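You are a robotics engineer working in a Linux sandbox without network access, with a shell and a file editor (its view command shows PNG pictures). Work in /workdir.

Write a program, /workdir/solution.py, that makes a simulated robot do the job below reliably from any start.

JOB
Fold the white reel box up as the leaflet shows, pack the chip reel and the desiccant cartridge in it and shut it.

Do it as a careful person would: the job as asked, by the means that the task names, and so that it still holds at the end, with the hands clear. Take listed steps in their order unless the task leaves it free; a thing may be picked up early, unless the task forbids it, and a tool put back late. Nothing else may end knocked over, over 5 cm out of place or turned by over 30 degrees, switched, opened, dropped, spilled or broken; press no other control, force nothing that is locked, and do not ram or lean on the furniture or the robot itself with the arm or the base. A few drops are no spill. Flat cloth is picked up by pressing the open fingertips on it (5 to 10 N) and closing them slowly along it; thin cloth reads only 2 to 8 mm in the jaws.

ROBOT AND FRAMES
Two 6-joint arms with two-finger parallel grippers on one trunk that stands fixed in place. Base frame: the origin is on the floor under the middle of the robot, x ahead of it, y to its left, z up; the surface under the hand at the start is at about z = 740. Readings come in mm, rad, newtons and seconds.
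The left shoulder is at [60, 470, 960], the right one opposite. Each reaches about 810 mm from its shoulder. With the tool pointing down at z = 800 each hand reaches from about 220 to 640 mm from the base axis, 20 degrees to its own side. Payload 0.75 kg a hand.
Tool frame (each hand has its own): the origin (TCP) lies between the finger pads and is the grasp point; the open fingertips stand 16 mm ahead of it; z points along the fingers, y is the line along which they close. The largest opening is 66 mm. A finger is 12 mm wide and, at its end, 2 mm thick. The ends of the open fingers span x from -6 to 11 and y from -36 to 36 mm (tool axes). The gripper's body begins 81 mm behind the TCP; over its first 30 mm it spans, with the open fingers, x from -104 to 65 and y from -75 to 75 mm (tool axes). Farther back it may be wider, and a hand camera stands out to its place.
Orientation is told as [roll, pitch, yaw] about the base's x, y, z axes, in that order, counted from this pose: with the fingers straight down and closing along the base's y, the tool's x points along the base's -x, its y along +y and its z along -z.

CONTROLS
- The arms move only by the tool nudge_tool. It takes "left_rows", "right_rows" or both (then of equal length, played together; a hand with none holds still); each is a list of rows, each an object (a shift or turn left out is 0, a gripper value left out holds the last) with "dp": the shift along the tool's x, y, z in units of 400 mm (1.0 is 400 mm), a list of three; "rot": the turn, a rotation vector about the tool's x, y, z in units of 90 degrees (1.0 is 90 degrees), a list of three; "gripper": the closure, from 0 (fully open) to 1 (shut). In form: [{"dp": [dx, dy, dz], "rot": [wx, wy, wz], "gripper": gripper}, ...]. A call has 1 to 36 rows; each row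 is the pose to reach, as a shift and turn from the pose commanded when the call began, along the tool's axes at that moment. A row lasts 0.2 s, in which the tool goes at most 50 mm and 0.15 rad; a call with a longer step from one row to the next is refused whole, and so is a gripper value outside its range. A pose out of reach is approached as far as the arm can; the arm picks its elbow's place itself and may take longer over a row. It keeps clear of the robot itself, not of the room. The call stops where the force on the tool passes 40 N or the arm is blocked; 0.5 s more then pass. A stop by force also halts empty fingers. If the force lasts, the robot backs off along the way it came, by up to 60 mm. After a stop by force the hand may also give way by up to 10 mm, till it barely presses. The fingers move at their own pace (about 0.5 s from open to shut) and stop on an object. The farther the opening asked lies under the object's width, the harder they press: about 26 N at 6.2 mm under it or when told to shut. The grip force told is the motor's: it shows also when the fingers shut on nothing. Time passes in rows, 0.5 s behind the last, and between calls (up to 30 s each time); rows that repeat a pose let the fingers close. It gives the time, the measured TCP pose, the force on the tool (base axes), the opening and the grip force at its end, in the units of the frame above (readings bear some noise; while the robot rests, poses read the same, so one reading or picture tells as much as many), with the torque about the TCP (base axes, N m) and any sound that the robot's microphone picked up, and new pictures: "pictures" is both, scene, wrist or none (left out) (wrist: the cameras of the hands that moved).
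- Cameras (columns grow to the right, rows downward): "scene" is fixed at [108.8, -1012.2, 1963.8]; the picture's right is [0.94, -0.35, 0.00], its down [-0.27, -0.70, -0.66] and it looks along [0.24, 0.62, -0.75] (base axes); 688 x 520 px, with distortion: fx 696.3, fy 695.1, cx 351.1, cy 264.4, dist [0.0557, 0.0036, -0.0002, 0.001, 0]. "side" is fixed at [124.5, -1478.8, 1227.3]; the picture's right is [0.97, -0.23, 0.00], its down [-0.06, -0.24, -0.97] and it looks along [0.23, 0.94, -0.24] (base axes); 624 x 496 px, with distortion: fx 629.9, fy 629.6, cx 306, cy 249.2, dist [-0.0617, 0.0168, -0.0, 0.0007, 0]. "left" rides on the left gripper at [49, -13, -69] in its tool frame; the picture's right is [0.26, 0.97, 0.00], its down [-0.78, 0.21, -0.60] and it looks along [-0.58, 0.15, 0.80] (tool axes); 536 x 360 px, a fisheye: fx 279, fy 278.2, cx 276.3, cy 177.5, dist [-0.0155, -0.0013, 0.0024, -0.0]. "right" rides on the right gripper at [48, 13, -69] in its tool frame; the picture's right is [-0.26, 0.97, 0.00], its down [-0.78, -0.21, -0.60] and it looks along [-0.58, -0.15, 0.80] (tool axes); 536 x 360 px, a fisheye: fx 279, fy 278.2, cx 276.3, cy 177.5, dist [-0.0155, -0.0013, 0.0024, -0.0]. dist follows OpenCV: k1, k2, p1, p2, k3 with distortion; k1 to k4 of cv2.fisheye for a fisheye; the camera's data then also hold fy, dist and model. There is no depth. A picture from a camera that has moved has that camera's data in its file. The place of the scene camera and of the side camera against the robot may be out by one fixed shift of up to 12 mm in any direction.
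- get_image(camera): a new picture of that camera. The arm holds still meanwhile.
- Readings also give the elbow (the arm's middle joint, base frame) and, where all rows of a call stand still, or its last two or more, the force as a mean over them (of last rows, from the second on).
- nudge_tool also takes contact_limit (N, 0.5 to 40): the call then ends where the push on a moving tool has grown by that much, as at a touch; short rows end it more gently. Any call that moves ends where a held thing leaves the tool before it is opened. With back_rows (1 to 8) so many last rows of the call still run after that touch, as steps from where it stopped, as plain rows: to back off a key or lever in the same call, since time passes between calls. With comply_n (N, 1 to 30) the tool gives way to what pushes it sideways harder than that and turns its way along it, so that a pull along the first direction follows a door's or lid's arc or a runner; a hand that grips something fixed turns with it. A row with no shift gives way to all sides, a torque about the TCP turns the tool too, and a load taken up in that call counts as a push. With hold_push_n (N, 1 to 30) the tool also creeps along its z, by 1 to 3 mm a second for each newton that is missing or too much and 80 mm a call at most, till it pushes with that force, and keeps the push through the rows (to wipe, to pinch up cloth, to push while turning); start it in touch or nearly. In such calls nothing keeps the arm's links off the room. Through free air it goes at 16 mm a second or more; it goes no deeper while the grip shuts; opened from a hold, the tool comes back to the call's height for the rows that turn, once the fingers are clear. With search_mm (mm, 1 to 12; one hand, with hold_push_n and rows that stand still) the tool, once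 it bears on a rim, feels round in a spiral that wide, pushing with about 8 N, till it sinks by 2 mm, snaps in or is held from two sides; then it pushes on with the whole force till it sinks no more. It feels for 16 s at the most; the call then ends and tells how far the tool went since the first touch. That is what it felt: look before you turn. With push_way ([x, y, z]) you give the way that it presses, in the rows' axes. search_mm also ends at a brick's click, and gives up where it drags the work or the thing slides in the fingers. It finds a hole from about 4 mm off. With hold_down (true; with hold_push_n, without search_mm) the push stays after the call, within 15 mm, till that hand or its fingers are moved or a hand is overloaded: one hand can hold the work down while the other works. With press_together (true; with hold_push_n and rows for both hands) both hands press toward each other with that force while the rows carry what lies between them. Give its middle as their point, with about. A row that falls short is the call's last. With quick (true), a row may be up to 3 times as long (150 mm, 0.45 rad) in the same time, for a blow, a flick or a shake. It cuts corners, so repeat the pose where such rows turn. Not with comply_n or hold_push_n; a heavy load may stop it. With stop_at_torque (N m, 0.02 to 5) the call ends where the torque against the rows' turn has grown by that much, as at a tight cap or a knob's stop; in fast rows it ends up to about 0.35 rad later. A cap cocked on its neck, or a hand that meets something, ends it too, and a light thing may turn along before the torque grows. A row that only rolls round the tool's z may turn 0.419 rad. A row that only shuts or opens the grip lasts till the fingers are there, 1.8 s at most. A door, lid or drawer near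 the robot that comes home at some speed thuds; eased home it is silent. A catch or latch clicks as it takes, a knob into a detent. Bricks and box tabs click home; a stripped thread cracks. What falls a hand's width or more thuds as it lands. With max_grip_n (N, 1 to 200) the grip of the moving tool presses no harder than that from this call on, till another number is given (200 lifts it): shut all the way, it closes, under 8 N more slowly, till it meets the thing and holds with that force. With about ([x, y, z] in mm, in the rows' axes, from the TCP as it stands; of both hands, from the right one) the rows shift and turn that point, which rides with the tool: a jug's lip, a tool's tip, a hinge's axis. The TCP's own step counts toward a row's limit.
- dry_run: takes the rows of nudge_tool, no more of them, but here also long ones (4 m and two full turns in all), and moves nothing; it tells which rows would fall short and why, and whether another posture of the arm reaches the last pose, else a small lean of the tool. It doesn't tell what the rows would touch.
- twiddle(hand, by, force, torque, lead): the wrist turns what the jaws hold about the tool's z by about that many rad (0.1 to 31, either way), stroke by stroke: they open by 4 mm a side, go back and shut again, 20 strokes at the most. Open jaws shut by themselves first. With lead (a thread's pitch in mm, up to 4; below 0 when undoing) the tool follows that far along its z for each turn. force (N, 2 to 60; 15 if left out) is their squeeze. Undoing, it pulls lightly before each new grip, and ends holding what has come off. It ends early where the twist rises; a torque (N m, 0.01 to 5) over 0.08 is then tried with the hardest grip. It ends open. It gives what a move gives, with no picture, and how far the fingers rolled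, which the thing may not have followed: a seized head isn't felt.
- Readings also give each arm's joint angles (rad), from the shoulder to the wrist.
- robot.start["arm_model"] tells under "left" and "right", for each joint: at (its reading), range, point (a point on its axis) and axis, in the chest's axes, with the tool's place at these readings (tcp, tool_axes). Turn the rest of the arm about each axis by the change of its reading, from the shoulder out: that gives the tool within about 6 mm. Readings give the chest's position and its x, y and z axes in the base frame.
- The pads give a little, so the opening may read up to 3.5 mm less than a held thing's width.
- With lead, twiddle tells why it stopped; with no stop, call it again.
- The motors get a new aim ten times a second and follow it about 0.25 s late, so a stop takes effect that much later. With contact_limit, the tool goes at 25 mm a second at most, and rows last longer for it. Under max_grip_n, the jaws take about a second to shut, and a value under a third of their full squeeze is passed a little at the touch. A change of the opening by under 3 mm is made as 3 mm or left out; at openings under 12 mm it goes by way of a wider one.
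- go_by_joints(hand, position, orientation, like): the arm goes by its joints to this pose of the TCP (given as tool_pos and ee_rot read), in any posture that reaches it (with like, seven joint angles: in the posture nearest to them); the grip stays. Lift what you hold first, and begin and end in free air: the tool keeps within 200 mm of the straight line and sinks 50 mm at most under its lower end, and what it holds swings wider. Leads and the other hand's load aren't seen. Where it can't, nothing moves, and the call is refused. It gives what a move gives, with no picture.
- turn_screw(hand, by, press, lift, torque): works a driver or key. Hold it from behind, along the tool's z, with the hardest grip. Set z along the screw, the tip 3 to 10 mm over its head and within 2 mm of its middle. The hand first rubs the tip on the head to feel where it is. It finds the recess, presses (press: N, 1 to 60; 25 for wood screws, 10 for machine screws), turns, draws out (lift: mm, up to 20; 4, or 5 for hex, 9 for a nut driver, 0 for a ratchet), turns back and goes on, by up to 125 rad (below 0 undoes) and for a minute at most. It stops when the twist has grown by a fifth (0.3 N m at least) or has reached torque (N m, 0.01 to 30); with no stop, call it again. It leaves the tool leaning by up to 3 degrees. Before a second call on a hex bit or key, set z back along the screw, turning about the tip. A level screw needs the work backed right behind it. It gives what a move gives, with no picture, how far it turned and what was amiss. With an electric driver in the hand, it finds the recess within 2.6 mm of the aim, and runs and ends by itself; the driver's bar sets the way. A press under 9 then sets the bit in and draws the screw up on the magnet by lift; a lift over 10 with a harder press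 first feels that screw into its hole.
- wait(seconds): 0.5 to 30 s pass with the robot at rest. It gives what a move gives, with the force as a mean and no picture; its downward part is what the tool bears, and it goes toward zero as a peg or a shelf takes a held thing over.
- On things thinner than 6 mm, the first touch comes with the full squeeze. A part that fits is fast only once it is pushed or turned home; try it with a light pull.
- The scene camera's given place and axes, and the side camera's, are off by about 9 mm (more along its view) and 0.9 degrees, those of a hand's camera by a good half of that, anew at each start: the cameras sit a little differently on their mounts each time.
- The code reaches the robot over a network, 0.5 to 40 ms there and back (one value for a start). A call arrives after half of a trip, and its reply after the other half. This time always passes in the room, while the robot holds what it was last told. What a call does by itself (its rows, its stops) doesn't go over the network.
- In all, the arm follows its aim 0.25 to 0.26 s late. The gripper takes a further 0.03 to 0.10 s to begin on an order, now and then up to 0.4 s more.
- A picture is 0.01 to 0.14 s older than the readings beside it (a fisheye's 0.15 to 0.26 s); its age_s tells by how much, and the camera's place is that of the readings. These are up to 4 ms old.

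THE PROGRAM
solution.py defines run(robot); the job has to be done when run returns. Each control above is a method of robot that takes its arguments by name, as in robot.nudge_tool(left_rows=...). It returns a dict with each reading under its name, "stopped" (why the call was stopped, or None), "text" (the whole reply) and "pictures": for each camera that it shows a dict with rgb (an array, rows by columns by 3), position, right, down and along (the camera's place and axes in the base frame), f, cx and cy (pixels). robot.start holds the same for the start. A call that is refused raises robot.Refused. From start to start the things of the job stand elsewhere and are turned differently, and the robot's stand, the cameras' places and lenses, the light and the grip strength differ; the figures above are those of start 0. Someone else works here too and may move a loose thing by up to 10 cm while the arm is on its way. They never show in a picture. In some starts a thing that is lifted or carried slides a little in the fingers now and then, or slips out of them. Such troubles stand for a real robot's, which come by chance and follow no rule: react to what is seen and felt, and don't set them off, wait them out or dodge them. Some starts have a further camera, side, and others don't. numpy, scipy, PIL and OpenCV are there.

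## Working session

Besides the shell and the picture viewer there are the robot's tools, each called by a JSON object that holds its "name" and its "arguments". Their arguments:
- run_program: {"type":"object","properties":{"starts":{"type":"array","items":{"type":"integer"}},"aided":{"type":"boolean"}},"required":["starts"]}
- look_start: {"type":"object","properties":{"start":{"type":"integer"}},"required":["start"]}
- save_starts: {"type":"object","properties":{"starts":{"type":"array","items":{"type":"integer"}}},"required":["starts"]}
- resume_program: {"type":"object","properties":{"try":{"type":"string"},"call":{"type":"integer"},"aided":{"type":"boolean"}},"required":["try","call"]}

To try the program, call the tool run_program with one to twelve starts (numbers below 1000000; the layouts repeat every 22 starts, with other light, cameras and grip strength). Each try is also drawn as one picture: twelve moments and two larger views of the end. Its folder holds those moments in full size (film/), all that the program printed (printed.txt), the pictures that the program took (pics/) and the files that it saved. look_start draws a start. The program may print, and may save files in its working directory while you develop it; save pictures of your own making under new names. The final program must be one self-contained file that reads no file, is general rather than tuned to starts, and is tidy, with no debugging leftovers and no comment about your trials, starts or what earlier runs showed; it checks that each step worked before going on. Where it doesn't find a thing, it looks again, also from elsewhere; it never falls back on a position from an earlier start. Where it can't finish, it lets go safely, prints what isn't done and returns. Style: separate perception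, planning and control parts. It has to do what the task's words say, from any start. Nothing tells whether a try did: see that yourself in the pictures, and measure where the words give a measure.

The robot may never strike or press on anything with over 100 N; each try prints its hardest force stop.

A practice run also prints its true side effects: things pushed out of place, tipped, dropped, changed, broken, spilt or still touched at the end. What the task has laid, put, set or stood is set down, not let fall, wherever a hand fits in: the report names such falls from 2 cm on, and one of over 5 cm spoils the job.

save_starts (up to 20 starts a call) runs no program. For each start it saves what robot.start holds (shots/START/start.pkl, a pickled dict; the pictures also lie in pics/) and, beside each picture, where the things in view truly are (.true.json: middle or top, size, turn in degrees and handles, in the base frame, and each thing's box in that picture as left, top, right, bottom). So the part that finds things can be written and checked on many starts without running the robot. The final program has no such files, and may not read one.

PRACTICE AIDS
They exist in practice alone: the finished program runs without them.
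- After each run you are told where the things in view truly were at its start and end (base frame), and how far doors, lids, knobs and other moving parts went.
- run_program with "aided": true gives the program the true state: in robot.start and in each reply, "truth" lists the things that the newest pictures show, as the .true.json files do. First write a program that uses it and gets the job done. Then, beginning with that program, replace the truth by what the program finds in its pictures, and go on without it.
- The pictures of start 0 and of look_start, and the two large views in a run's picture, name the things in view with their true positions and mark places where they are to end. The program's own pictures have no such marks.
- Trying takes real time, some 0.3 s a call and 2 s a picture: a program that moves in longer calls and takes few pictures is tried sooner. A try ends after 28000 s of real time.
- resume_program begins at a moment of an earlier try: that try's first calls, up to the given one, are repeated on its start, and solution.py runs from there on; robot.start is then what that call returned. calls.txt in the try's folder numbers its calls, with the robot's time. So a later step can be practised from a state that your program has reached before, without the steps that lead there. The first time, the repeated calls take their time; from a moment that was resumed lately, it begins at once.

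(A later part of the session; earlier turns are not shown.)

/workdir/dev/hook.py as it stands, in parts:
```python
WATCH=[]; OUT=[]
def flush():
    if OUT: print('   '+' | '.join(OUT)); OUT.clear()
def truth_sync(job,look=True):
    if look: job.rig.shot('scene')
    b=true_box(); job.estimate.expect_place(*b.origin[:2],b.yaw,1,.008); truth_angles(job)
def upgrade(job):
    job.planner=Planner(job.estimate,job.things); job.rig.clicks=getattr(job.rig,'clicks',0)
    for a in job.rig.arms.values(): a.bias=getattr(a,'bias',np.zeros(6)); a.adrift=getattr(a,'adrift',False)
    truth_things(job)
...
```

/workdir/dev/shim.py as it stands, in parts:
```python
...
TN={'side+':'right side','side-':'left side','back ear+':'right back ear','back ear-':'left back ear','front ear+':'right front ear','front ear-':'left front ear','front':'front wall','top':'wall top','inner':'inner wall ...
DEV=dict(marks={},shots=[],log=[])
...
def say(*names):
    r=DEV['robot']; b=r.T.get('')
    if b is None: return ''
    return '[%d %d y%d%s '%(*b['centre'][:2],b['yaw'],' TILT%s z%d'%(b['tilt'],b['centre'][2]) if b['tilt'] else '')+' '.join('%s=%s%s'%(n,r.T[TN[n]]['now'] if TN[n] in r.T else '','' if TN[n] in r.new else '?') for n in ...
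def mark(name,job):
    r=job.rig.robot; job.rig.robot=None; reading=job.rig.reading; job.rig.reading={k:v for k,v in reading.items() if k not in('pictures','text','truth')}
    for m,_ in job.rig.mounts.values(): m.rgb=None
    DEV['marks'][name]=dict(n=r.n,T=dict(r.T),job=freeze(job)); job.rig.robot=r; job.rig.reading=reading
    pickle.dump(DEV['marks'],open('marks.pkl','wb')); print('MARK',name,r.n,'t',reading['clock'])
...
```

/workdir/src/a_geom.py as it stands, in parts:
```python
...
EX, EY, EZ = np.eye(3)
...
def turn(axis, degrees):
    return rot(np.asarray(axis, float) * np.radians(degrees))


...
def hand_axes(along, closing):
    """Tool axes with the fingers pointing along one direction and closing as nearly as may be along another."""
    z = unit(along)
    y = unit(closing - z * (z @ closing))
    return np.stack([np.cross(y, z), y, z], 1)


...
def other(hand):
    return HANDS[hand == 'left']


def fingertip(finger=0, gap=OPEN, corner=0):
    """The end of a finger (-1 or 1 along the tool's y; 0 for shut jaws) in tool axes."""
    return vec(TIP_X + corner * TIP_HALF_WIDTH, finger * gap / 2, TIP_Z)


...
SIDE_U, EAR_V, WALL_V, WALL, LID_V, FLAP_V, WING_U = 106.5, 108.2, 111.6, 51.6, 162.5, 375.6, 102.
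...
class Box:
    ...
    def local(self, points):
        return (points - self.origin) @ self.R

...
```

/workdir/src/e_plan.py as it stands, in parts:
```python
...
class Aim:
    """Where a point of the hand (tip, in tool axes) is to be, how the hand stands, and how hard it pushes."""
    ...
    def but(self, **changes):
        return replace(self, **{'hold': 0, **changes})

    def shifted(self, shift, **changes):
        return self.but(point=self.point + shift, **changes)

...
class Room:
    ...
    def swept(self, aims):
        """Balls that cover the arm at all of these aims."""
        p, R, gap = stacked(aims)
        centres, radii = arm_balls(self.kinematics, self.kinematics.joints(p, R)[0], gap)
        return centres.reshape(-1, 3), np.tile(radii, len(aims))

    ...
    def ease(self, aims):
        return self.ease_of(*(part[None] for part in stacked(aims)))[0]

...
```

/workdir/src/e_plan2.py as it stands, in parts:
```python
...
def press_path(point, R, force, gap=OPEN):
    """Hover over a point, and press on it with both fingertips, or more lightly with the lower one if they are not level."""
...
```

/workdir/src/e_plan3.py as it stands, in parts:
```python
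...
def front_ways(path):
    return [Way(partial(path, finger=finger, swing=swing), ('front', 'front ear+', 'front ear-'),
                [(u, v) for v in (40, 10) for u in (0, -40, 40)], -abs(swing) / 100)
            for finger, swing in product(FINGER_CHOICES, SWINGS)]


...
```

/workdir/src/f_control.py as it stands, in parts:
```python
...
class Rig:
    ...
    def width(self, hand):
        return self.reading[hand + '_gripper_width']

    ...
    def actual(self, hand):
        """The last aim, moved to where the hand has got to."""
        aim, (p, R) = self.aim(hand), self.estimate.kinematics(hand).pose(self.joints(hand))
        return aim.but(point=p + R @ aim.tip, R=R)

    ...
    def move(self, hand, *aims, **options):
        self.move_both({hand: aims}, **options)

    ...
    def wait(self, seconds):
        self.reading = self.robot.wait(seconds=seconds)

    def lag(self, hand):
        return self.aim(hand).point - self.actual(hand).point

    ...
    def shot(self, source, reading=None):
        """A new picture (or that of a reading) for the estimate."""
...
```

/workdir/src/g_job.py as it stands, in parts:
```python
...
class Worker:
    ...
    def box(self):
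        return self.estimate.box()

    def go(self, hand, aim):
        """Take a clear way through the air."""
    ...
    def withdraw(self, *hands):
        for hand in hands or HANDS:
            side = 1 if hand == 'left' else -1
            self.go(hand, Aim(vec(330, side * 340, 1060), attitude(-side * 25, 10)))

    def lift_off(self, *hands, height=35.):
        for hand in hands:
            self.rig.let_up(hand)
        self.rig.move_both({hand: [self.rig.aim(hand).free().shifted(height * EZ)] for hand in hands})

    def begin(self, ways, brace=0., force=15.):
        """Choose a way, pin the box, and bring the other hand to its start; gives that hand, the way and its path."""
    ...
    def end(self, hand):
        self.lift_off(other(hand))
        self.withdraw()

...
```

```bash
cd /workdir && grep -E "^#|right_gripper|right_ft|sound|stopped" runs/051_start17/texts.txt | cut -c1-150 | sed -n 20,70p; python3 - <<'E'
import pickle
m=pickle.load(open('runs/051_start17/marks.pkl','rb'))['tucked']['T']
for k in ('inner wall','wall top','front wall','','inside'): print(m.get(k))
E
```

```text
right_ft_force: [0.4, 0.0, 10.3]
right_gripper_width: 35.3
right_gripper_force: 1.8
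#182 nudge_tool {'right_rows': 4}
right_ft_force: [5.6, 3.6, 1.4]
right_gripper_width: 25.2
right_gripper_force: 1.8
stopped in row 4 (right hand): the held thing left the tool; the commanded pose is now the measured one
#183 go_by_joints {'hand': 'left', 'position': 3, 'orientation': 3, 'like': 7}
right_ft_force: [1.5, 0.3, 0.8]
right_gripper_width: 24.4
right_gripper_force: 4.4
#184 go_by_joints {'hand': 'right', 'position': 3, 'orientation': 3, 'like': 7}
right_ft_force: [-5.0, -3.3, 0.9]
right_gripper_width: 24.8
right_gripper_force: 2.5
stopped (right hand): the held thing left the tool; the commanded pose is now the measured one
#185 nudge_tool {'right_rows': 1}
right_ft_force: [-8.8, -7.6, 2.0]
right_gripper_width: 22.3
right_gripper_force: 5.0
#186 nudge_tool {'right_rows': 2}
right_ft_force: [-8.9, -8.4, 1.6]
right_gripper_width: 19.5
right_gripper_force: 10.8
#187 nudge_tool {'right_rows': 2}
right_ft_force: [-11.3, -10.0, 2.8]
right_gripper_width: 19.5
right_gripper_force: 23.1
#188 nudge_tool {'right_rows': 4}
right_ft_force: [-11.2, -11.6, 2.8]
right_gripper_width: 19.5
right_gripper_force: 23.0
#189 nudge_tool {'right_rows': 6}
right_ft_force: [11.4, 10.5, -2.8]
right_gripper_width: 28.3
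right_gripper_force: 0.0
#190 nudge_tool {'left_rows': 4}
right_ft_force: [11.9, 11.5, -2.5]
right_gripper_width: 28.3
right_gripper_force: 0.1
#191 nudge_tool {'left_rows': 14}
right_ft_force: [12.1, 11.6, -3.2]
right_gripper_width: 28.3
right_gripper_force: 0.0
#192 go_by_joints {'hand': 'left', 'position': 3, 'orientation': 3, 'like': 7}
right_ft_force: [11.9, 11.8, -3.4]
right_gripper_width: 28.3
right_gripper_force: 0.0
#193 nudge_tool {'right_rows': 19}
right_ft_force: [6.0, 3.7, 3.9]
{'name': 'white reel box inner wall', 'centre': [368.0, -59.0, 803.0], 'handles': [[374.0, -46.0, 814.0]], 'moves': 'turns', 'axis': [-0.92, 0.4, 0.0], 'pivot': [360.0, -77.0, 788.0], 'now': 34.9, 'shut_open': [90.0, 0.0]}
{'name': 'white reel box wall top', 'centre': [360.0, -77.0, 784.0], 'moves': 'turns', 'axis': [-0.92, 0.4, 0.0], 'pivot': [360.0, -78.0, 781.0], 'now': 55.3, 'shut_open': [90.0, 0.0]}
{'name': 'white reel box front wall', 'centre': [366.0, -64.0, 761.0], 'moves': 'turns', 'axis': [-0.92, 0.4, 0.0], 'pivot': [373.0, -49.0, 741.0], 'now': 50.9, 'shut_open': [90.0, 0.0]}
{'name': 'white reel box', 'centre': [418.0, 53.0, 742.0], 'size': [213.0, 223.0, 3.0], 'yaw': -24.0, 'tilt': 0, 'foot_top_z': [740.0, 743.0]}
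{'name': 'white reel box inside', 'top': [418.0, 55.0, 743.0], 'size': [186.0, 186.0], 'yaw': -24.0}
```

View /workdir/runs/051_start17/film.png

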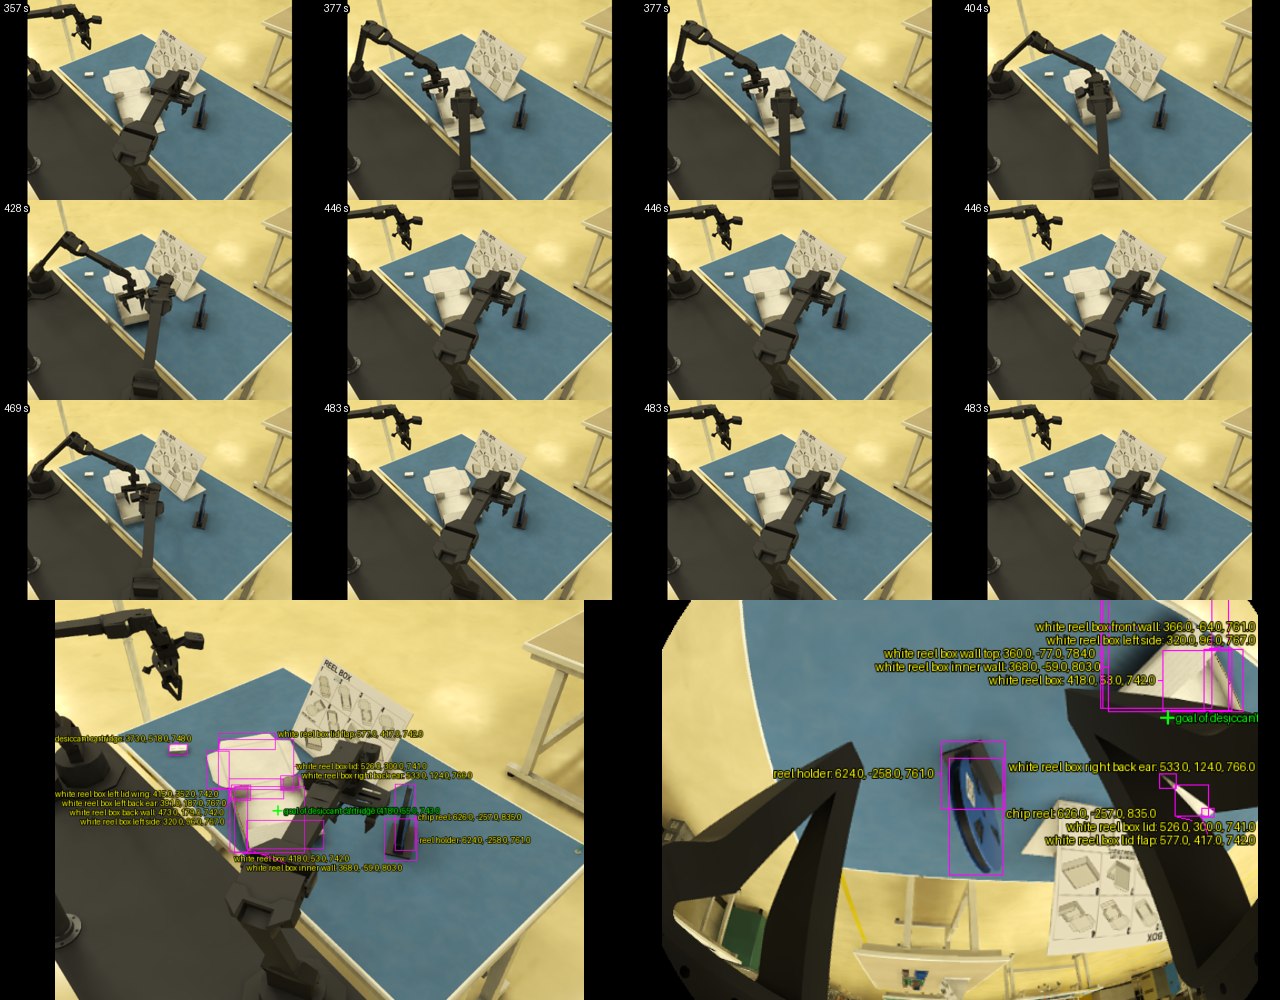

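```bash
cd /workdir && cat > dev/x1.py <<'E'
def trial(robot,job):
    upgrade(job); truth_sync(job); W=['front','top','inner','side+','side-']; DEV['watch']=W; rig=job.rig
    hand,way,st=job.begin(front_ways(tuck_path),2*job.box.way(0,-1))
    rig.move(hand,*st[0]); rig.move(hand,*st[1]); rig.move(hand,*st[2]); mark('half',job)
    b=job.box; R=st[-2][0].R; inward=b.way(0,1)
    def at(gap,z,**k): return Aim(b.at(0,-WALL_V-1.5+max(gap,9.5)/2,z),R,fingertip(),gap,pace=6,**k)
    rig.move(hand,at(34,24),at(34,7,hold=2)); rig.shot(other(hand)); rig.shot(hand)
    rig.move(hand,at(22,7,hold=2)); rig.move(hand,at(0,7,hold=4)); rig.shot(other(hand)); rig.shot(hand)
    rig.wait(5); print(rig.reading[hand+'_gripper_force'],rig.clicks)
    if rig.width(hand)>12:
        rig.move(hand,at(0,7,hold=3,force=-8*inward)); rig.move(hand,at(0,7,hold=3,force=8*EZ));rig.move(hand,at(0,7,hold=3,force=10*inward))
    rig.move(hand,at(30,7,hold=3),at(30,80)); flush()
E
dev/mk "pre hook x1" 050_start17 square
```

```text
call 174
```

{"name": "resume_program", "arguments": {"try": "050_start17", "call": 174, "aided": true}}

```text
start 17: the program ran to its end; ended at 488 s after 23 calls; force stops 0; side effects: ship box is still touched; picture: runs/052_start17/film.png
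truly, at the start (base frame, mm): white reel box middle [413.0, 61.0, 741.0], turned -21.0 degrees; chip reel middle [626.0, -257.0, 835.0], turned 32.0 degrees; white reel box inside top [414.0, 63.0, 743.0], turned -21.0 degrees; desiccant cartridge middle [373.0, 518.0, 748.0], turned 145.0 degrees; white reel box left back ear middle [339.0, 236.0, 741.0], turned to 0.0 degrees (shut 90.0, open 0.0); white reel box back wall middle [462.0, 189.0, 741.0], turned to -0.0 degrees (shut 90.0, open 0.0); white reel box left side middle [290.0, 108.0, 741.0], turned to 0.0 degrees (shut 90.0, open 0.0); white reel box left lid wing middle [396.0, 360.0, 741.0], turned to 0.0 degrees (shut 90.0, open 0.0); white reel box lid middle [509.0, 312.0, 741.0], turned to 0.0 degrees (shut 90.0, open 0.0); white reel box right back ear middle [585.0, 142.0, 741.0], turned to 0.0 degrees (shut 90.0, open 0.0); white reel box right side middle [537.0, 14.0, 741.0], turned to 0.0 degrees (shut 90.0, open 0.0); white reel box left front ear middle [241.0, -20.0, 741.0], turned to -0.0 degrees (shut 90.0, open 0.0); white reel box right lid wing middle [625.0, 272.0, 741.0], turned to 0.0 degrees (shut 90.0, open 0.0); white reel box front wall middle [364.0, -67.0, 741.0], turned to -0.0 degrees (shut 90.0, open 0.0); white reel box lid flap middle [555.0, 432.0, 741.0], turned to 0.0 degrees (shut 90.0, open 0.0); white reel box wall top middle [354.0, -94.0, 741.0], turned to -0.0 degrees (shut 90.0, open 0.0)
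truly, at the end (base frame, mm): white reel box middle [421.0, 59.0, 741.0], turned -23.0 degrees; chip reel middle [626.0, -257.0, 835.0], turned 32.0 degrees; white reel box inside top [422.0, 60.0, 743.0], turned -23.0 degrees; desiccant cartridge middle [373.0, 518.0, 748.0], turned 145.0 degrees; white reel box wall top middle [378.0, -41.0, 794.0], turned to 69.6 degrees (shut 90.0, open 0.0); white reel box inner wall middle [380.0, -37.0, 770.0], turned to 108.7 degrees (shut 90.0, open 0.0); white reel box front wall middle [377.0, -44.0, 767.0], turned to 89.8 degrees (shut 90.0, open 0.0); white reel box back wall middle [476.0, 185.0, 741.0], turned to 0.0 degrees (shut 90.0, open 0.0); white reel box left front ear middle [307.0, -10.0, 767.0], turned to 89.6 degrees (shut 90.0, open 0.0); white reel box right back ear middle [536.0, 129.0, 766.0], turned to 84.9 degrees (shut 90.0, open 0.0); white reel box left back ear middle [394.0, 192.0, 767.0], turned to 82.5 degrees (shut 90.0, open 0.0); white reel box right front ear middle [448.0, -71.0, 766.0], turned to 89.6 degrees (shut 90.0, open 0.0); white reel box right side middle [518.0, 16.0, 767.0], turned to 91.4 degrees (shut 90.0, open 0.0); white reel box left side middle [323.0, 101.0, 767.0], turned to 89.9 degrees (shut 90.0, open 0.0); white reel box lid middle [528.0, 306.0, 741.0], turned to -0.0 degrees (shut 90.0, open 0.0); white reel box left lid wing middle [417.0, 357.0, 742.0], turned to 1.3 degrees (shut 90.0, open 0.0)
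truly, parts that move: white reel box left back ear turns from 90 (shut) to 0 (open) degrees: 0 at the start, 0 to 82.6 on the way, 82.5 at the end; white reel box back wall turns from 90 (shut) to 0 (open) degrees: -0 at the start, -0 to -0 on the way, 0 at the end; white reel box left side turns from 90 (shut) to 0 (open) degrees: 0 at the start, 0 to 90 on the way, 89.9 at the end; white reel box left lid wing turns from 90 (shut) to 0 (open) degrees: 0 at the start, 0 to 1.3 on the way, 1.3 at the end; white reel box lid turns from 90 (shut) to 0 (open) degrees: 0 at the start, 0 to 0 on the way, -0 at the end; white reel box right back ear turns from 90 (shut) to 0 (open) degrees: 0 at the start, 0 to 85 on the way, 84.9 at the end; white reel box right side turns from 90 (shut) to 0 (open) degrees: 0 at the start, 0 to 91.9 on the way, 91.4 at the end; white reel box left front ear turns from 90 (shut) to 0 (open) degrees: -0 at the start, -0 to 90 on the way, 89.6 at the end
MARK half 185 t 467.9
16.1 0
   0.74 right f-1 s24 | (2,-4,-2)90/71/34/92/88 g40 | (1,-3,-4)90/98/37/92/90 g35 | <stopped in row 4 (right hand): the held thing left the tool> | (1,-1,-2)90/98/60/92/90 g22 | (2,0,5)90/97/52/92/90 g35 | (2,1,4)89/96/64/92/90 g25 | (2,4,4)89/80/88/92/90 g18 | w89/78/90/92/90 | (2,-4,5)90/71/109/92/90 g8 | (2,-4,5)90/71/109/92/90 g8 | (4,3,5)90/72/108/91/90 g9 | (-2,1,1)90/70/109/91/90 g30
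```

```bash
cd /workdir && cat > dev/x1.py <<'E'
def trial(robot,job):
    upgrade(job); W=['front','top','inner','side+','side-']; DEV['watch']=W; rig=job.rig; hand='right'; WATCH[:]=[hand]+W
    b=job.box; inward=b.way(0,1); R=turn(inward,24)@hand_axes(-EZ,-inward)
    def at(gap,z,**k): return Aim(b.at(0,-WALL_V-1.5+max(gap,9.5)/2,z),R,fingertip(),gap,pace=6,**k)
    rig.move(hand,at(34,24),at(34,3,hold=2))
    rig.move(hand,at(22,3,hold=2)); rig.move(hand,at(0,3,hold=4))
    for i in range(3):
        if rig.width(hand)>12: rig.move(hand,at(0,3,hold=3,force=-(5+3*i)*inward)); OUT.append('G%.0f'%rig.reading[hand+'_gripper_force'])
    rig.move(hand,at(30,7,hold=3),at(30,80)); job.end(hand); truth_sync(job); mark('through',job); print(say(*W)); flush()
    b=job.box; WATCH[:]=[hand]+W
    room=job.planner.room(hand); P=b.at(0,-107,56)
    opts=[press_path(P,turn(b.way(0,1),l)@turn(b.way(1,0),m)@hand_axes(-EZ,f*b.way(1,0)),10,40) for f in (1,-1) for l in (0,) for m in (0,)]
    p=max(opts,key=lambda p:room.ease(p[0]+p[1])); print(room.ease(p[0]+p[1]))
    p=[[a.but(tip=fingertip()) for a in s] for s in p]
    job.go(hand,p[0][0]); rig.move(hand,*p[1])
    for F in (14,18,22,26):
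        if rig.clicks: break
        rig.move(hand,p[1][-1].shifted(-3*EZ,force=-F*EZ,hold=2)); OUT.append('F%.0f'%rig.reading[hand+'_ft_force'][2])
    job.lift_off(hand); flush(); job.withdraw(hand); truth_sync(job); print(say(*W)); mark('tucked',job)
E
dev/mk "pre hook x1" 052_start17 half
```

```text
call 185
```

{"name": "resume_program", "arguments": {"try": "052_start17", "call": 185, "aided": true}}

```text
start 17: the program ran to its end; ended at 497 s after 15 calls; force stops 1, the hardest at 45 N; side effects: ship box roll is still touched; picture: runs/053_start17/film.png
truly, at the start (base frame, mm): white reel box middle [413.0, 61.0, 741.0], turned -21.0 degrees; chip reel middle [626.0, -257.0, 835.0], turned 32.0 degrees; white reel box inside top [414.0, 63.0, 743.0], turned -21.0 degrees; desiccant cartridge middle [373.0, 518.0, 748.0], turned 145.0 degrees; white reel box left back ear middle [339.0, 236.0, 741.0], turned to 0.0 degrees (shut 90.0, open 0.0); white reel box back wall middle [462.0, 189.0, 741.0], turned to -0.0 degrees (shut 90.0, open 0.0); white reel box left side middle [290.0, 108.0, 741.0], turned to 0.0 degrees (shut 90.0, open 0.0); white reel box left lid wing middle [396.0, 360.0, 741.0], turned to 0.0 degrees (shut 90.0, open 0.0); white reel box lid middle [509.0, 312.0, 741.0], turned to 0.0 degrees (shut 90.0, open 0.0); white reel box right back ear middle [585.0, 142.0, 741.0], turned to 0.0 degrees (shut 90.0, open 0.0); white reel box right side middle [537.0, 14.0, 741.0], turned to 0.0 degrees (shut 90.0, open 0.0); white reel box left front ear middle [241.0, -20.0, 741.0], turned to -0.0 degrees (shut 90.0, open 0.0); white reel box right lid wing middle [625.0, 272.0, 741.0], turned to 0.0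 degrees (shut 90.0, open 0.0); white reel box front wall middle [364.0, -67.0, 741.0], turned to -0.0 degrees (shut 90.0, open 0.0); white reel box lid flap middle [555.0, 432.0, 741.0], turned to 0.0 degrees (shut 90.0, open 0.0); white reel box wall top middle [354.0, -94.0, 741.0], turned to -0.0 degrees (shut 90.0, open 0.0)
truly, at the end (base frame, mm): white reel box middle [418.0, 56.0, 741.0], turned -24.0 degrees; chip reel middle [626.0, -257.0, 835.0], turned 32.0 degrees; white reel box inside top [419.0, 58.0, 743.0], turned -24.0 degrees; desiccant cartridge middle [373.0, 518.0, 748.0], turned 145.0 degrees; white reel box wall top middle [374.0, -43.0, 794.0], turned to 69.1 degrees (shut 90.0, open 0.0); white reel box inner wall middle [376.0, -39.0, 770.0], turned to 108.8 degrees (shut 90.0, open 0.0); white reel box front wall middle [373.0, -46.0, 767.0], turned to 90.4 degrees (shut 90.0, open 0.0); white reel box left front ear middle [304.0, -12.0, 767.0], turned to 89.9 degrees (shut 90.0, open 0.0); white reel box right front ear middle [444.0, -74.0, 766.0], turned to 89.9 degrees (shut 90.0, open 0.0); white reel box left side middle [321.0, 99.0, 767.0], turned to 90.0 degrees (shut 90.0, open 0.0); white reel box right side middle [515.0, 13.0, 767.0], turned to 91.5 degrees (shut 90.0, open 0.0); white reel box right back ear middle [533.0, 126.0, 766.0], turned to 84.9 degrees (shut 90.0, open 0.0); white reel box left back ear middle [392.0, 190.0, 767.0], turned to 82.6 degrees (shut 90.0, open 0.0); white reel box back wall middle [473.0, 182.0, 741.0], turned to 0.0 degrees (shut 90.0, open 0.0); reel holder middle [624.0, -258.0, 761.0], turned -58.0 degrees; white reel box left lid wing middle [416.0, 355.0, 742.0], turned to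 1.3 degrees (shut 90.0, open 0.0)
truly, parts that move: white reel box left back ear turns from 90 (shut) to 0 (open) degrees: 0 at the start, 0 to 82.6 on the way, 82.6 at the end; white reel box back wall turns from 90 (shut) to 0 (open) degrees: -0 at the start, -0 to -0 on the way, 0 at the end; white reel box left side turns from 90 (shut) to 0 (open) degrees: 0 at the start, 0 to 90 on the way, 90 at the end; white reel box left lid wing turns from 90 (shut) to 0 (open) degrees: 0 at the start, 0 to 1.3 on the way, 1.3 at the end; white reel box lid turns from 90 (shut) to 0 (open) degrees: 0 at the start, 0 to 0 on the way, -0 at the end; white reel box right back ear turns from 90 (shut) to 0 (open) degrees: 0 at the start, 0 to 85 on the way, 84.9 at the end; white reel box right side turns from 90 (shut) to 0 (open) degrees: 0 at the start, 0 to 91.9 on the way, 91.5 at the end; white reel box left front ear turns from 90 (shut) to 0 (open) degrees: -0 at the start, -0 to 90 on the way, 89.9 at the end
MARK through 194 t 488.8
[418 56 y-24 front=89.8 top=69.7 inner=108.5 side+=91.5? side-=90.0]
   (2,-0,4)88/96/53/92/90 g35 | (2,1,3)89/93/68/92/90 g25 | (2,3,3)89/74/98/92/90 g16 | (2,-2,3)90/70/110/92/90 g8 | G17 | (-0,-1,2)90/70/109/92/90 g30
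1.0
move_both:1315 < move:1301 < trial:1697 <run_path>.Stopped: stopped in row 3 (right hand): the force on the tool passed its limit at 45 N (the readings are from after the stop); the commanded pose is now the measured one
```

```bash
cd /workdir && cat > dev/x1.py <<'E'
def trial(robot,job):
    upgrade(job); W=['front','top','inner']; rig=job.rig; hand='right'
    b=job.box; inward=b.way(0,1); R=turn(inward,24)@hand_axes(-EZ,-inward)
    def rep(t):
        rig.shot(hand); f,tp,i=[robot.T[TN[n]]['now'] for n in W]; r=np.radians
        print(t,f,tp,i,'tab %.2f'%(51.6*np.sin(r(f-90))+6.5*np.sin(r(f+tp-90))+53*np.sin(r(270-f-tp-i))-6.5),'g',rig.width(hand),rig.reading[hand+'_gripper_force'],rig.clicks,(-rig.lag(hand)@b.R).round(0),rig.reading['left_ft_force'][2],rig.reading['right_ft_force'][2]); OUT.clear()
    def at(gap,z,**k): return Aim(b.at(30,-WALL_V-1.5+max(gap,9.5)/2,z),R,fingertip(),gap,pace=6,**k)
    job.go(hand,at(30,90)); rig.move(hand,at(30,6,hold=1)); rep('open')
    rig.move(hand,at(0,6,hold=5)); rep('shut')
    rig.move(hand,at(0,3,hold=2,force=-8*EZ)); rep('down')
    rig.move(hand,at(6,6,hold=8)); rep('light')
    rig.move(hand,at(6,3,hold=2,force=-8*EZ)); rep('light down')
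    rig.move(hand,at(6,6,hold=2))
    room=job.planner.room('left',None,job.planner.room(hand).swept([at(6,6)]))
    opts=[Aim(b.at(u,-107,55),turn(inward,l)@turn(b.way(1,0),m)@hand_axes(-EZ,f*b.way(1,0)),fingertip(),0) for f in (1,-1) for l in (-20,-30,-40) for m in (0,-12,12) for u in (-60,-85)]
    a=max(opts,key=lambda a:room.ease([a,a.shifted(30*EZ)])); print(room.ease([a]))
    job.go('left',a.shifted(30*EZ)); rig.move('left',a.shifted(5*EZ),a.but(force=-6*EZ,pace=3,hold=2)); rep('p6')
    for F in (11,15,19):
        if rig.clicks: break
        rig.move('left',a.but(force=-F*EZ,hold=2)); rep('p%d'%F)
        if F==11: rig.move(hand,at(0,6,hold=5)); rep('shut')
    job.lift_off('left'); rig.move(hand,at(30,6,hold=3),at(30,90)); rep('end');job.withdraw(); truth_sync(job); mark('tucked',job)
E
dev/mk "pre hook x1" 053_start17 through
```

```text
call 194
```

{"name": "resume_program", "arguments": {"try": "053_start17", "call": 194, "aided": true}}

```text
start 17: the program ran to its end; ended at 496 s after 2 calls; force stops 1, the hardest at 40 N; side effects: ship box front is still touched; ship box roll is still touched; picture: runs/054_start17/film.png
truly, at the start (base frame, mm): white reel box middle [413.0, 61.0, 741.0], turned -21.0 degrees; chip reel middle [626.0, -257.0, 835.0], turned 32.0 degrees; white reel box inside top [414.0, 63.0, 743.0], turned -21.0 degrees; desiccant cartridge middle [373.0, 518.0, 748.0], turned 145.0 degrees; white reel box left back ear middle [339.0, 236.0, 741.0], turned to 0.0 degrees (shut 90.0, open 0.0); white reel box back wall middle [462.0, 189.0, 741.0], turned to -0.0 degrees (shut 90.0, open 0.0); white reel box left side middle [290.0, 108.0, 741.0], turned to 0.0 degrees (shut 90.0, open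 0.0); white reel box left lid wing middle [396.0, 360.0, 741.0], turned to 0.0 degrees (shut 90.0, open 0.0); white reel box lid middle [509.0, 312.0, 741.0], turned to 0.0 degrees (shut 90.0, open 0.0); white reel box right back ear middle [585.0, 142.0, 741.0], turned to 0.0 degrees (shut 90.0, open 0.0); white reel box right side middle [537.0, 14.0, 741.0], turned to 0.0 degrees (shut 90.0, open 0.0); white reel box left front ear middle [241.0, -20.0, 741.0], turned to -0.0 degrees (shut 90.0, open 0.0); white reel box right lid wing middle [625.0, 272.0, 741.0], turned to 0.0 degrees (shut 90.0, open 0.0); white reel box front wall middle [364.0, -67.0, 741.0], turned to -0.0 degrees (shut 90.0, open 0.0); white reel box lid flap middle [555.0, 432.0, 741.0], turned to 0.0 degrees (shut 90.0, open 0.0); white reel box wall top middle [354.0, -94.0, 741.0], turned to -0.0 degrees (shut 90.0, open 0.0)
truly, at the end (base frame, mm): white reel box middle [418.0, 56.0, 741.0], turned -24.0 degrees; chip reel middle [626.0, -257.0, 835.0], turned 32.0 degrees; white reel box inside top [419.0, 58.0, 743.0], turned -24.0 degrees; desiccant cartridge middle [373.0, 518.0, 748.0], turned 145.0 degrees; white reel box wall top middle [374.0, -43.0, 794.0], turned to 56.2 degrees (shut 90.0, open 0.0); white reel box inner wall middle [384.0, -20.0, 784.0], turned to 63.0 degrees (shut 90.0, open 0.0); white reel box front wall middle [373.0, -46.0, 767.0], turned to 90.5 degrees (shut 90.0, open 0.0); white reel box right side middle [515.0, 14.0, 767.0], turned to 91.4 degrees (shut 90.0, open 0.0); white reel box left side middle [321.0, 99.0, 767.0], turned to 89.9 degrees (shut 90.0, open 0.0); white reel box right back ear middle [534.0, 126.0, 766.0], turned to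 84.9 degrees (shut 90.0, open 0.0); white reel box left back ear middle [392.0, 190.0, 767.0], turned to 82.6 degrees (shut 90.0, open 0.0); white reel box back wall middle [473.0, 182.0, 741.0], turned to -0.0 degrees (shut 90.0, open 0.0); reel holder middle [624.0, -258.0, 761.0], turned -58.0 degrees; white reel box left lid wing middle [416.0, 355.0, 742.0], turned to 1.3 degrees (shut 90.0, open 0.0); white reel box lid middle [527.0, 303.0, 741.0], turned to 0.0 degrees (shut 90.0, open 0.0); white reel box right lid wing middle [640.0, 257.0, 742.0], turned to 1.3 degrees (shut 90.0, open 0.0)
truly, parts that move: white reel box left back ear turns from 90 (shut) to 0 (open) degrees: 0 at the start, 0 to 82.6 on the way, 82.6 at the end; white reel box back wall turns from 90 (shut) to 0 (open) degrees: -0 at the start, -0 to -0 on the way, -0 at the end; white reel box left side turns from 90 (shut) to 0 (open) degrees: 0 at the start, 0 to 90 on the way, 89.9 at the end; white reel box left lid wing turns from 90 (shut) to 0 (open) degrees: 0 at the start, 0 to 1.3 on the way, 1.3 at the end; white reel box lid turns from 90 (shut) to 0 (open) degrees: 0 at the start, 0 to 0 on the way, 0 at the end; white reel box right back ear turns from 90 (shut) to 0 (open) degrees: 0 at the start, 0 to 85 on the way, 84.9 at the end; white reel box right side turns from 90 (shut) to 0 (open) degrees: 0 at the start, 0 to 91.5 on the way, 91.4 at the end; white reel box left front ear turns from 90 (shut) to 0 (open) degrees: -0 at the start, -0 to -0 on the way, -0 at the end
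move_both:1315 < move:1301 < trial:1687 <run_path>.Stopped: stopped in row 13 (right hand): the force on the tool passed its limit at 40 N (the readings are from after the stop); the commanded pose is now the measured one
```

```bash
cd /workdir && python3 - <<'E'
s=open('dev/x1.py').read()
s=s.replace("    job.go(hand,at(30,90)); rig.move(hand,at(30,6,hold=1)); rep('open')\n","""    rig.move(hand,at(34,24),at(34,3,hold=2)); rig.move(hand,at(22,3,hold=2)); rig.move(hand,at(0,3,hold=4)); rep('first'); rig.move(hand,at(0,3,hold=3,force=-5*inward)); rep('out')
    mark('pinched',job)
""").replace("b.at(30,-WALL_V","b.at(0,-WALL_V").replace("    job.go('left',a.shifted","    job.lift_off('left'); job.go('left',a.shifted")
open('dev/x1.py','w').write(s)
E
dev/mk "pre hook x1" 052_start17 half
```

```text
call 185
```

{"name": "resume_program", "arguments": {"try": "052_start17", "call": 185, "aided": true}}

```text
start 17: the program ran to its end; ended at 486 s after 16 calls; force stops 0; side effects: ship box is still touched; ship box front is still touched; ship box inner is still touched; picture: runs/055_start17/film.png
truly, at the start (base frame, mm): white reel box middle [413.0, 61.0, 741.0], turned -21.0 degrees; chip reel middle [626.0, -257.0, 835.0], turned 32.0 degrees; white reel box inside top [414.0, 63.0, 743.0], turned -21.0 degrees; desiccant cartridge middle [373.0, 518.0, 748.0], turned 145.0 degrees; white reel box left back ear middle [339.0, 236.0, 741.0], turned to 0.0 degrees (shut 90.0, open 0.0); white reel box back wall middle [462.0, 189.0, 741.0], turned to -0.0 degrees (shut 90.0, open 0.0); white reel box left side middle [290.0, 108.0, 741.0], turned to 0.0 degrees (shut 90.0, open 0.0); white reel box left lid wing middle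 [396.0, 360.0, 741.0], turned to 0.0 degrees (shut 90.0, open 0.0); white reel box lid middle [509.0, 312.0, 741.0], turned to 0.0 degrees (shut 90.0, open 0.0); white reel box right back ear middle [585.0, 142.0, 741.0], turned to 0.0 degrees (shut 90.0, open 0.0); white reel box right side middle [537.0, 14.0, 741.0], turned to 0.0 degrees (shut 90.0, open 0.0); white reel box left front ear middle [241.0, -20.0, 741.0], turned to -0.0 degrees (shut 90.0, open 0.0); white reel box right lid wing middle [625.0, 272.0, 741.0], turned to 0.0 degrees (shut 90.0, open 0.0); white reel box front wall middle [364.0, -67.0, 741.0], turned to -0.0 degrees (shut 90.0, open 0.0); white reel box lid flap middle [555.0, 432.0, 741.0], turned to 0.0 degrees (shut 90.0, open 0.0); white reel box wall top middle [354.0, -94.0, 741.0], turned to -0.0 degrees (shut 90.0, open 0.0)
truly, at the end (base frame, mm): white reel box middle [416.0, 55.0, 742.0], turned -24.0 degrees; chip reel middle [626.0, -257.0, 835.0], turned 32.0 degrees; white reel box inside top [417.0, 57.0, 743.0], turned -24.0 degrees; desiccant cartridge middle [373.0, 518.0, 748.0], turned 145.0 degrees; white reel box front wall middle [371.0, -47.0, 767.0], turned to 89.8 degrees (shut 90.0, open 0.0); white reel box inner wall middle [373.0, -41.0, 769.0], turned to 105.6 degrees (shut 90.0, open 0.0); white reel box wall top middle [372.0, -44.0, 794.0], turned to 74.7 degrees (shut 90.0, open 0.0); white reel box right front ear middle [442.0, -75.0, 766.0], turned to 89.6 degrees (shut 90.0, open 0.0); white reel box right back ear middle [532.0, 125.0, 766.0], turned to 84.9 degrees (shut 90.0, open 0.0); white reel box back wall middle [472.0, 181.0, 741.0], turned to 0.1 degrees (shut 90.0, open 0.0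); white reel box left back ear middle [390.0, 189.0, 767.0], turned to 82.6 degrees (shut 90.0, open 0.0); white reel box right side middle [513.0, 12.0, 767.0], turned to 91.5 degrees (shut 90.0, open 0.0); white reel box left side middle [319.0, 99.0, 767.0], turned to 90.0 degrees (shut 90.0, open 0.0); white reel box lid middle [525.0, 301.0, 741.0], turned to -0.0 degrees (shut 90.0, open 0.0); white reel box right lid wing middle [639.0, 255.0, 742.0], turned to 1.3 degrees (shut 90.0, open 0.0); white reel box left lid wing middle [415.0, 354.0, 742.0], turned to 1.3 degrees (shut 90.0, open 0.0)
truly, parts that move: white reel box left back ear turns from 90 (shut) to 0 (open) degrees: 0 at the start, 0 to 82.6 on the way, 82.6 at the end; white reel box back wall turns from 90 (shut) to 0 (open) degrees: -0 at the start, -0 to 0.1 on the way, 0.1 at the end; white reel box left side turns from 90 (shut) to 0 (open) degrees: 0 at the start, 0 to 90 on the way, 90 at the end; white reel box left lid wing turns from 90 (shut) to 0 (open) degrees: 0 at the start, 0 to 1.3 on the way, 1.3 at the end; white reel box lid turns from 90 (shut) to 0 (open) degrees: 0 at the start, 0 to 0 on the way, -0 at the end; white reel box right back ear turns from 90 (shut) to 0 (open) degrees: 0 at the start, 0 to 85 on the way, 84.9 at the end; white reel box right side turns from 90 (shut) to 0 (open) degrees: 0 at the start, 0 to 91.5 on the way, 91.5 at the end; white reel box left front ear turns from 90 (shut) to 0 (open) degrees: -0 at the start, -0 to -0 on the way, -0 at the end
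first 89.2 73.4 98.3 tab 7.36 g 15.5 17.2 0 [2. 3. 3.] 22.6 -7.4
out 89.9 71.0 109.1 tab -0.45 g 8.4 21.3 0 [ 1. -3.  3.] 20.8 -5.3
MARK pinched 191 t 476.2
shut 89.9 71.1 109.1 tab -0.54 g 8.4 21.0 0 [ 1. -3. -0.] 19.8 -7.9
down 90.0 73.3 107.0 tab -0.55 g 8.4 21.1 0 [ 1. -3.  2.] 19.2 25.2
light 89.9 74.0 106.2 tab -0.44 g 8.6 11.8 0 [ 1. -3. -1.] 21.9 -3.8
light down 89.8 74.5 105.7 tab -0.42 g 8.6 12.0 0 [ 1. -3.  2.] 19.4 21.3
0.18351762715578193
way:882 < go:1431 < trial:1697 <run_path>.Unreachable: no clear way for the left hand
```

```bash
cd /workdir && cat > dev/x1.py <<'E'
def trial(robot,job):
    upgrade(job); W=['front','top','inner']; rig=job.rig; hand='right'
    truth_sync(job); b=job.box; inward=b.way(0,1); R=turn(inward,24)@hand_axes(-EZ,-inward)
    def rep(t):
        rig.shot(hand); f,tp,i=[robot.T[TN[n]]['now'] for n in W]; r=np.radians
        print(t,f,tp,i,'tab %.2f'%(51.6*np.sin(r(f-90))+6.5*np.sin(r(f+tp-90))+53*np.sin(r(270-f-tp-i))-6.5),'g',rig.width(hand),rig.reading[hand+'_gripper_force'],rig.clicks,(-rig.lag(hand)@b.R).round(0),(-rig.lag('left')@b.R).round(0),rig.reading['left_ft_force'][2],rig.reading['right_ft_force'][2]); OUT.clear()
    def at(gap,z,**k): return Aim(b.at(0,-WALL_V-1.5+max(gap,9.5)/2,z),R,fingertip(),gap,pace=6,**k)
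    rig.move(hand,at(6,8,hold=4)); rep('light')
    job.lift_off('left',height=90)
    room=job.planner.room('left',None,job.planner.room(hand).swept([at(6,6)]))
    opts=[Aim(b.at(u,-107,55),turn(inward,l)@turn(b.way(1,0),m)@hand_axes(-EZ,f*b.way(1,0)),fingertip(),0) for f in (1,-1) for l in (-20,-30,-40,-50) for m in (0,-12,12,24,-24) for u in (-60,-85)]
    a=max(opts,key=lambda a:room.ease([a,a.shifted(30*EZ)])); print(room.ease([a]),b.local(a.point),a.R[:,2]@b.R)
    job.withdraw('left')
    job.go('left',a.shifted(50*EZ)); rig.move('left',a.shifted(5*EZ),a.but(force=-5*EZ,pace=3,hold=2)); rep('p5')
    for F in (9,13,17,21):
        if rig.clicks: break
        rig.move('left',a.shifted(-2*EZ,force=-F*EZ,hold=4)); rep('p%d'%F)
    job.lift_off('left'); rep('off'); rig.move(hand,at(30,6,hold=3),at(30,90)); rep('end');job.withdraw(); truth_sync(job); print(say(*W)); mark('tucked',job)
E
dev/mk "pre hook x1" 055_start17 pinched
```

```text
call 191
```

{"name": "resume_program", "arguments": {"try": "055_start17", "call": 191, "aided": true}}

```text
start 17: the program ran to its end; ended at 487 s after 7 calls; force stops 0; side effects: ship box front is still touched; ship box roll is still touched; ship box inner is still touched; picture: runs/056_start17/film.png
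truly, at the start (base frame, mm): white reel box middle [413.0, 61.0, 741.0], turned -21.0 degrees; chip reel middle [626.0, -257.0, 835.0], turned 32.0 degrees; white reel box inside top [414.0, 63.0, 743.0], turned -21.0 degrees; desiccant cartridge middle [373.0, 518.0, 748.0], turned 145.0 degrees; white reel box left back ear middle [339.0, 236.0, 741.0], turned to 0.0 degrees (shut 90.0, open 0.0); white reel box back wall middle [462.0, 189.0, 741.0], turned to -0.0 degrees (shut 90.0, open 0.0); white reel box left side middle [290.0, 108.0, 741.0], turned to 0.0 degrees (shut 90.0, open 0.0); white reel box left lid wing middle [396.0, 360.0, 741.0], turned to 0.0 degrees (shut 90.0, open 0.0); white reel box lid middle [509.0, 312.0, 741.0], turned to 0.0 degrees (shut 90.0, open 0.0); white reel box right back ear middle [585.0, 142.0, 741.0], turned to 0.0 degrees (shut 90.0, open 0.0); white reel box right side middle [537.0, 14.0, 741.0], turned to 0.0 degrees (shut 90.0, open 0.0); white reel box left front ear middle [241.0, -20.0, 741.0], turned to -0.0 degrees (shut 90.0, open 0.0); white reel box right lid wing middle [625.0, 272.0, 741.0], turned to 0.0 degrees (shut 90.0, open 0.0); white reel box front wall middle [364.0, -67.0, 741.0], turned to -0.0 degrees (shut 90.0, open 0.0); white reel box lid flap middle [555.0, 432.0, 741.0], turned to 0.0 degrees (shut 90.0, open 0.0); white reel box wall top middle [354.0, -94.0, 741.0], turned to -0.0 degrees (shut 90.0, open 0.0)
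truly, at the end (base frame, mm): white reel box middle [417.0, 55.0, 742.0], turned -24.0 degrees; chip reel middle [626.0, -257.0, 835.0], turned 32.0 degrees; white reel box inside top [418.0, 56.0, 744.0], turned -24.0 degrees; desiccant cartridge middle [373.0, 518.0, 748.0], turned 145.0 degrees; white reel box front wall middle [372.0, -47.0, 768.0], turned to 89.9 degrees (shut 90.0, open 0.0); white reel box inner wall middle [375.0, -41.0, 771.0], turned to 108.6 degrees (shut 90.0, open 0.0); white reel box wall top middle [373.0, -44.0, 795.0], turned to 71.5 degrees (shut 90.0, open 0.0); white reel box right front ear middle [443.0, -75.0, 768.0], turned to 89.6 degrees (shut 90.0, open 0.0); white reel box left side middle [320.0, 98.0, 768.0], turned to 90.0 degrees (shut 90.0, open 0.0); white reel box right side middle [514.0, 12.0, 768.0], turned to 91.5 degrees (shut 90.0, open 0.0); white reel box left back ear middle [391.0, 189.0, 767.0], turned to 82.6 degrees (shut 90.0, open 0.0); white reel box right back ear middle [533.0, 125.0, 767.0], turned to 84.9 degrees (shut 90.0, open 0.0); white reel box back wall middle [473.0, 180.0, 742.0], turned to 0.0 degrees (shut 90.0, open 0.0); reel holder middle [624.0, -258.0, 761.0], turned -58.0 degrees; white reel box lid middle [526.0, 301.0, 742.0], turned to 0.2 degrees (shut 90.0, open 0.0); white reel box left lid wing middle [416.0, 354.0, 742.0], turned to 1.3 degrees (shut 90.0, open 0.0)
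truly, parts that move: white reel box left back ear turns from 90 (shut) to 0 (open) degrees: 0 at the start, 0 to 82.6 on the way, 82.6 at the end; white reel box back wall turns from 90 (shut) to 0 (open) degrees: -0 at the start, -0 to -0 on the way, 0 at the end; white reel box left side turns from 90 (shut) to 0 (open) degrees: 0 at the start, 0 to 90 on the way, 90 at the end; white reel box left lid wing turns from 90 (shut) to 0 (open) degrees: 0 at the start, 0 to 1.3 on the way, 1.3 at the end; white reel box lid turns from 90 (shut) to 0 (open) degrees: 0 at the start, 0 to 0.2 on the way, 0.2 at the end; white reel box right back ear turns from 90 (shut) to 0 (open) degrees: 0 at the start, 0 to 85 on the way, 84.9 at the end; white reel box right side turns from 90 (shut) to 0 (open) degrees: 0 at the start, 0 to 91.5 on the way, 91.5 at the end; white reel box left front ear turns from 90 (shut) to 0 (open) degrees: -0 at the start, -0 to -0 on the way, -0 at the end
light 89.9 71.1 109.0 tab -0.44 g 8.6 12.2 0 [ 2. -1. -2.] [-2. -3. -1.] 19.0 -8.3
0.14780334144145765 [ -60. -107.   55.] [ 0.6  0.  -0.8]
move_both:1315 < move:1301 < trial:1693 <run_path>.Stopped: a pose was out of reach
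```

```bash
cd /workdir && cat > dev/x1.py <<'E'
def trial(robot,job):
    upgrade(job); W=['front','top','inner']; rig=job.rig; hand='right'
    b=job.box; inward=b.way(0,1); R=turn(inward,24)@hand_axes(-EZ,-inward)
    def rep(t):
        rig.shot(hand); f,tp,i=[robot.T[TN[n]]['now'] for n in W]; r=np.radians
        print(t,f,tp,i,'tab %.2f'%(51.6*np.sin(r(f-90))+6.5*np.sin(r(f+tp-90))+53*np.sin(r(270-f-tp-i))-6.5),'g',rig.width(hand),rig.reading[hand+'_gripper_force'],rig.clicks,b.local(rig.actual(hand).point).round(0),robot.T['']['centre']); OUT.clear()
    def at(gap,z,**k): return Aim(b.at(0,-WALL_V-1.5+max(gap,9.5)/2,z),R,fingertip(),gap,pace=6,**k)
    def one(gap,z,F,D=0,**k): return Aim(b.at(0,-103.6,z),R,fingertip(-1,gap),gap,force=-F*inward-D*EZ,pace=6,**k)
    rig.move(hand,at(34,24),at(34,7,hold=2)); rig.move(hand,at(22,7,hold=2)); rig.move(hand,at(0,7,hold=4)); rep('first'); rig.move(hand,at(0,7,hold=3,force=-5*inward)); rep('out')
    rig.move(hand,at(0,10,hold=6,force=-3*inward),max_grip_n=7); rep('7N'); rig.wait(3); rep('w')
    rig.move(hand,one(9,10,8,hold=1),one(15,10,8,hold=5),max_grip_n=200); rep('one')
    rig.move(hand,one(15,8,8,4,hold=3)); rep('d4')
    rig.move(hand,one(15,6,10,8,hold=3)); rep('d8')
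    rig.move(hand,at(0,6,hold=5)); rep('shut')
    rig.move(hand,at(30,6,hold=3),at(30,90)); rep('end');job.end(hand); truth_sync(job); print(say(*W)); mark('tucked',job)
E
dev/mk "pre hook x1" 052_start17 half
```

```text
call 185
```

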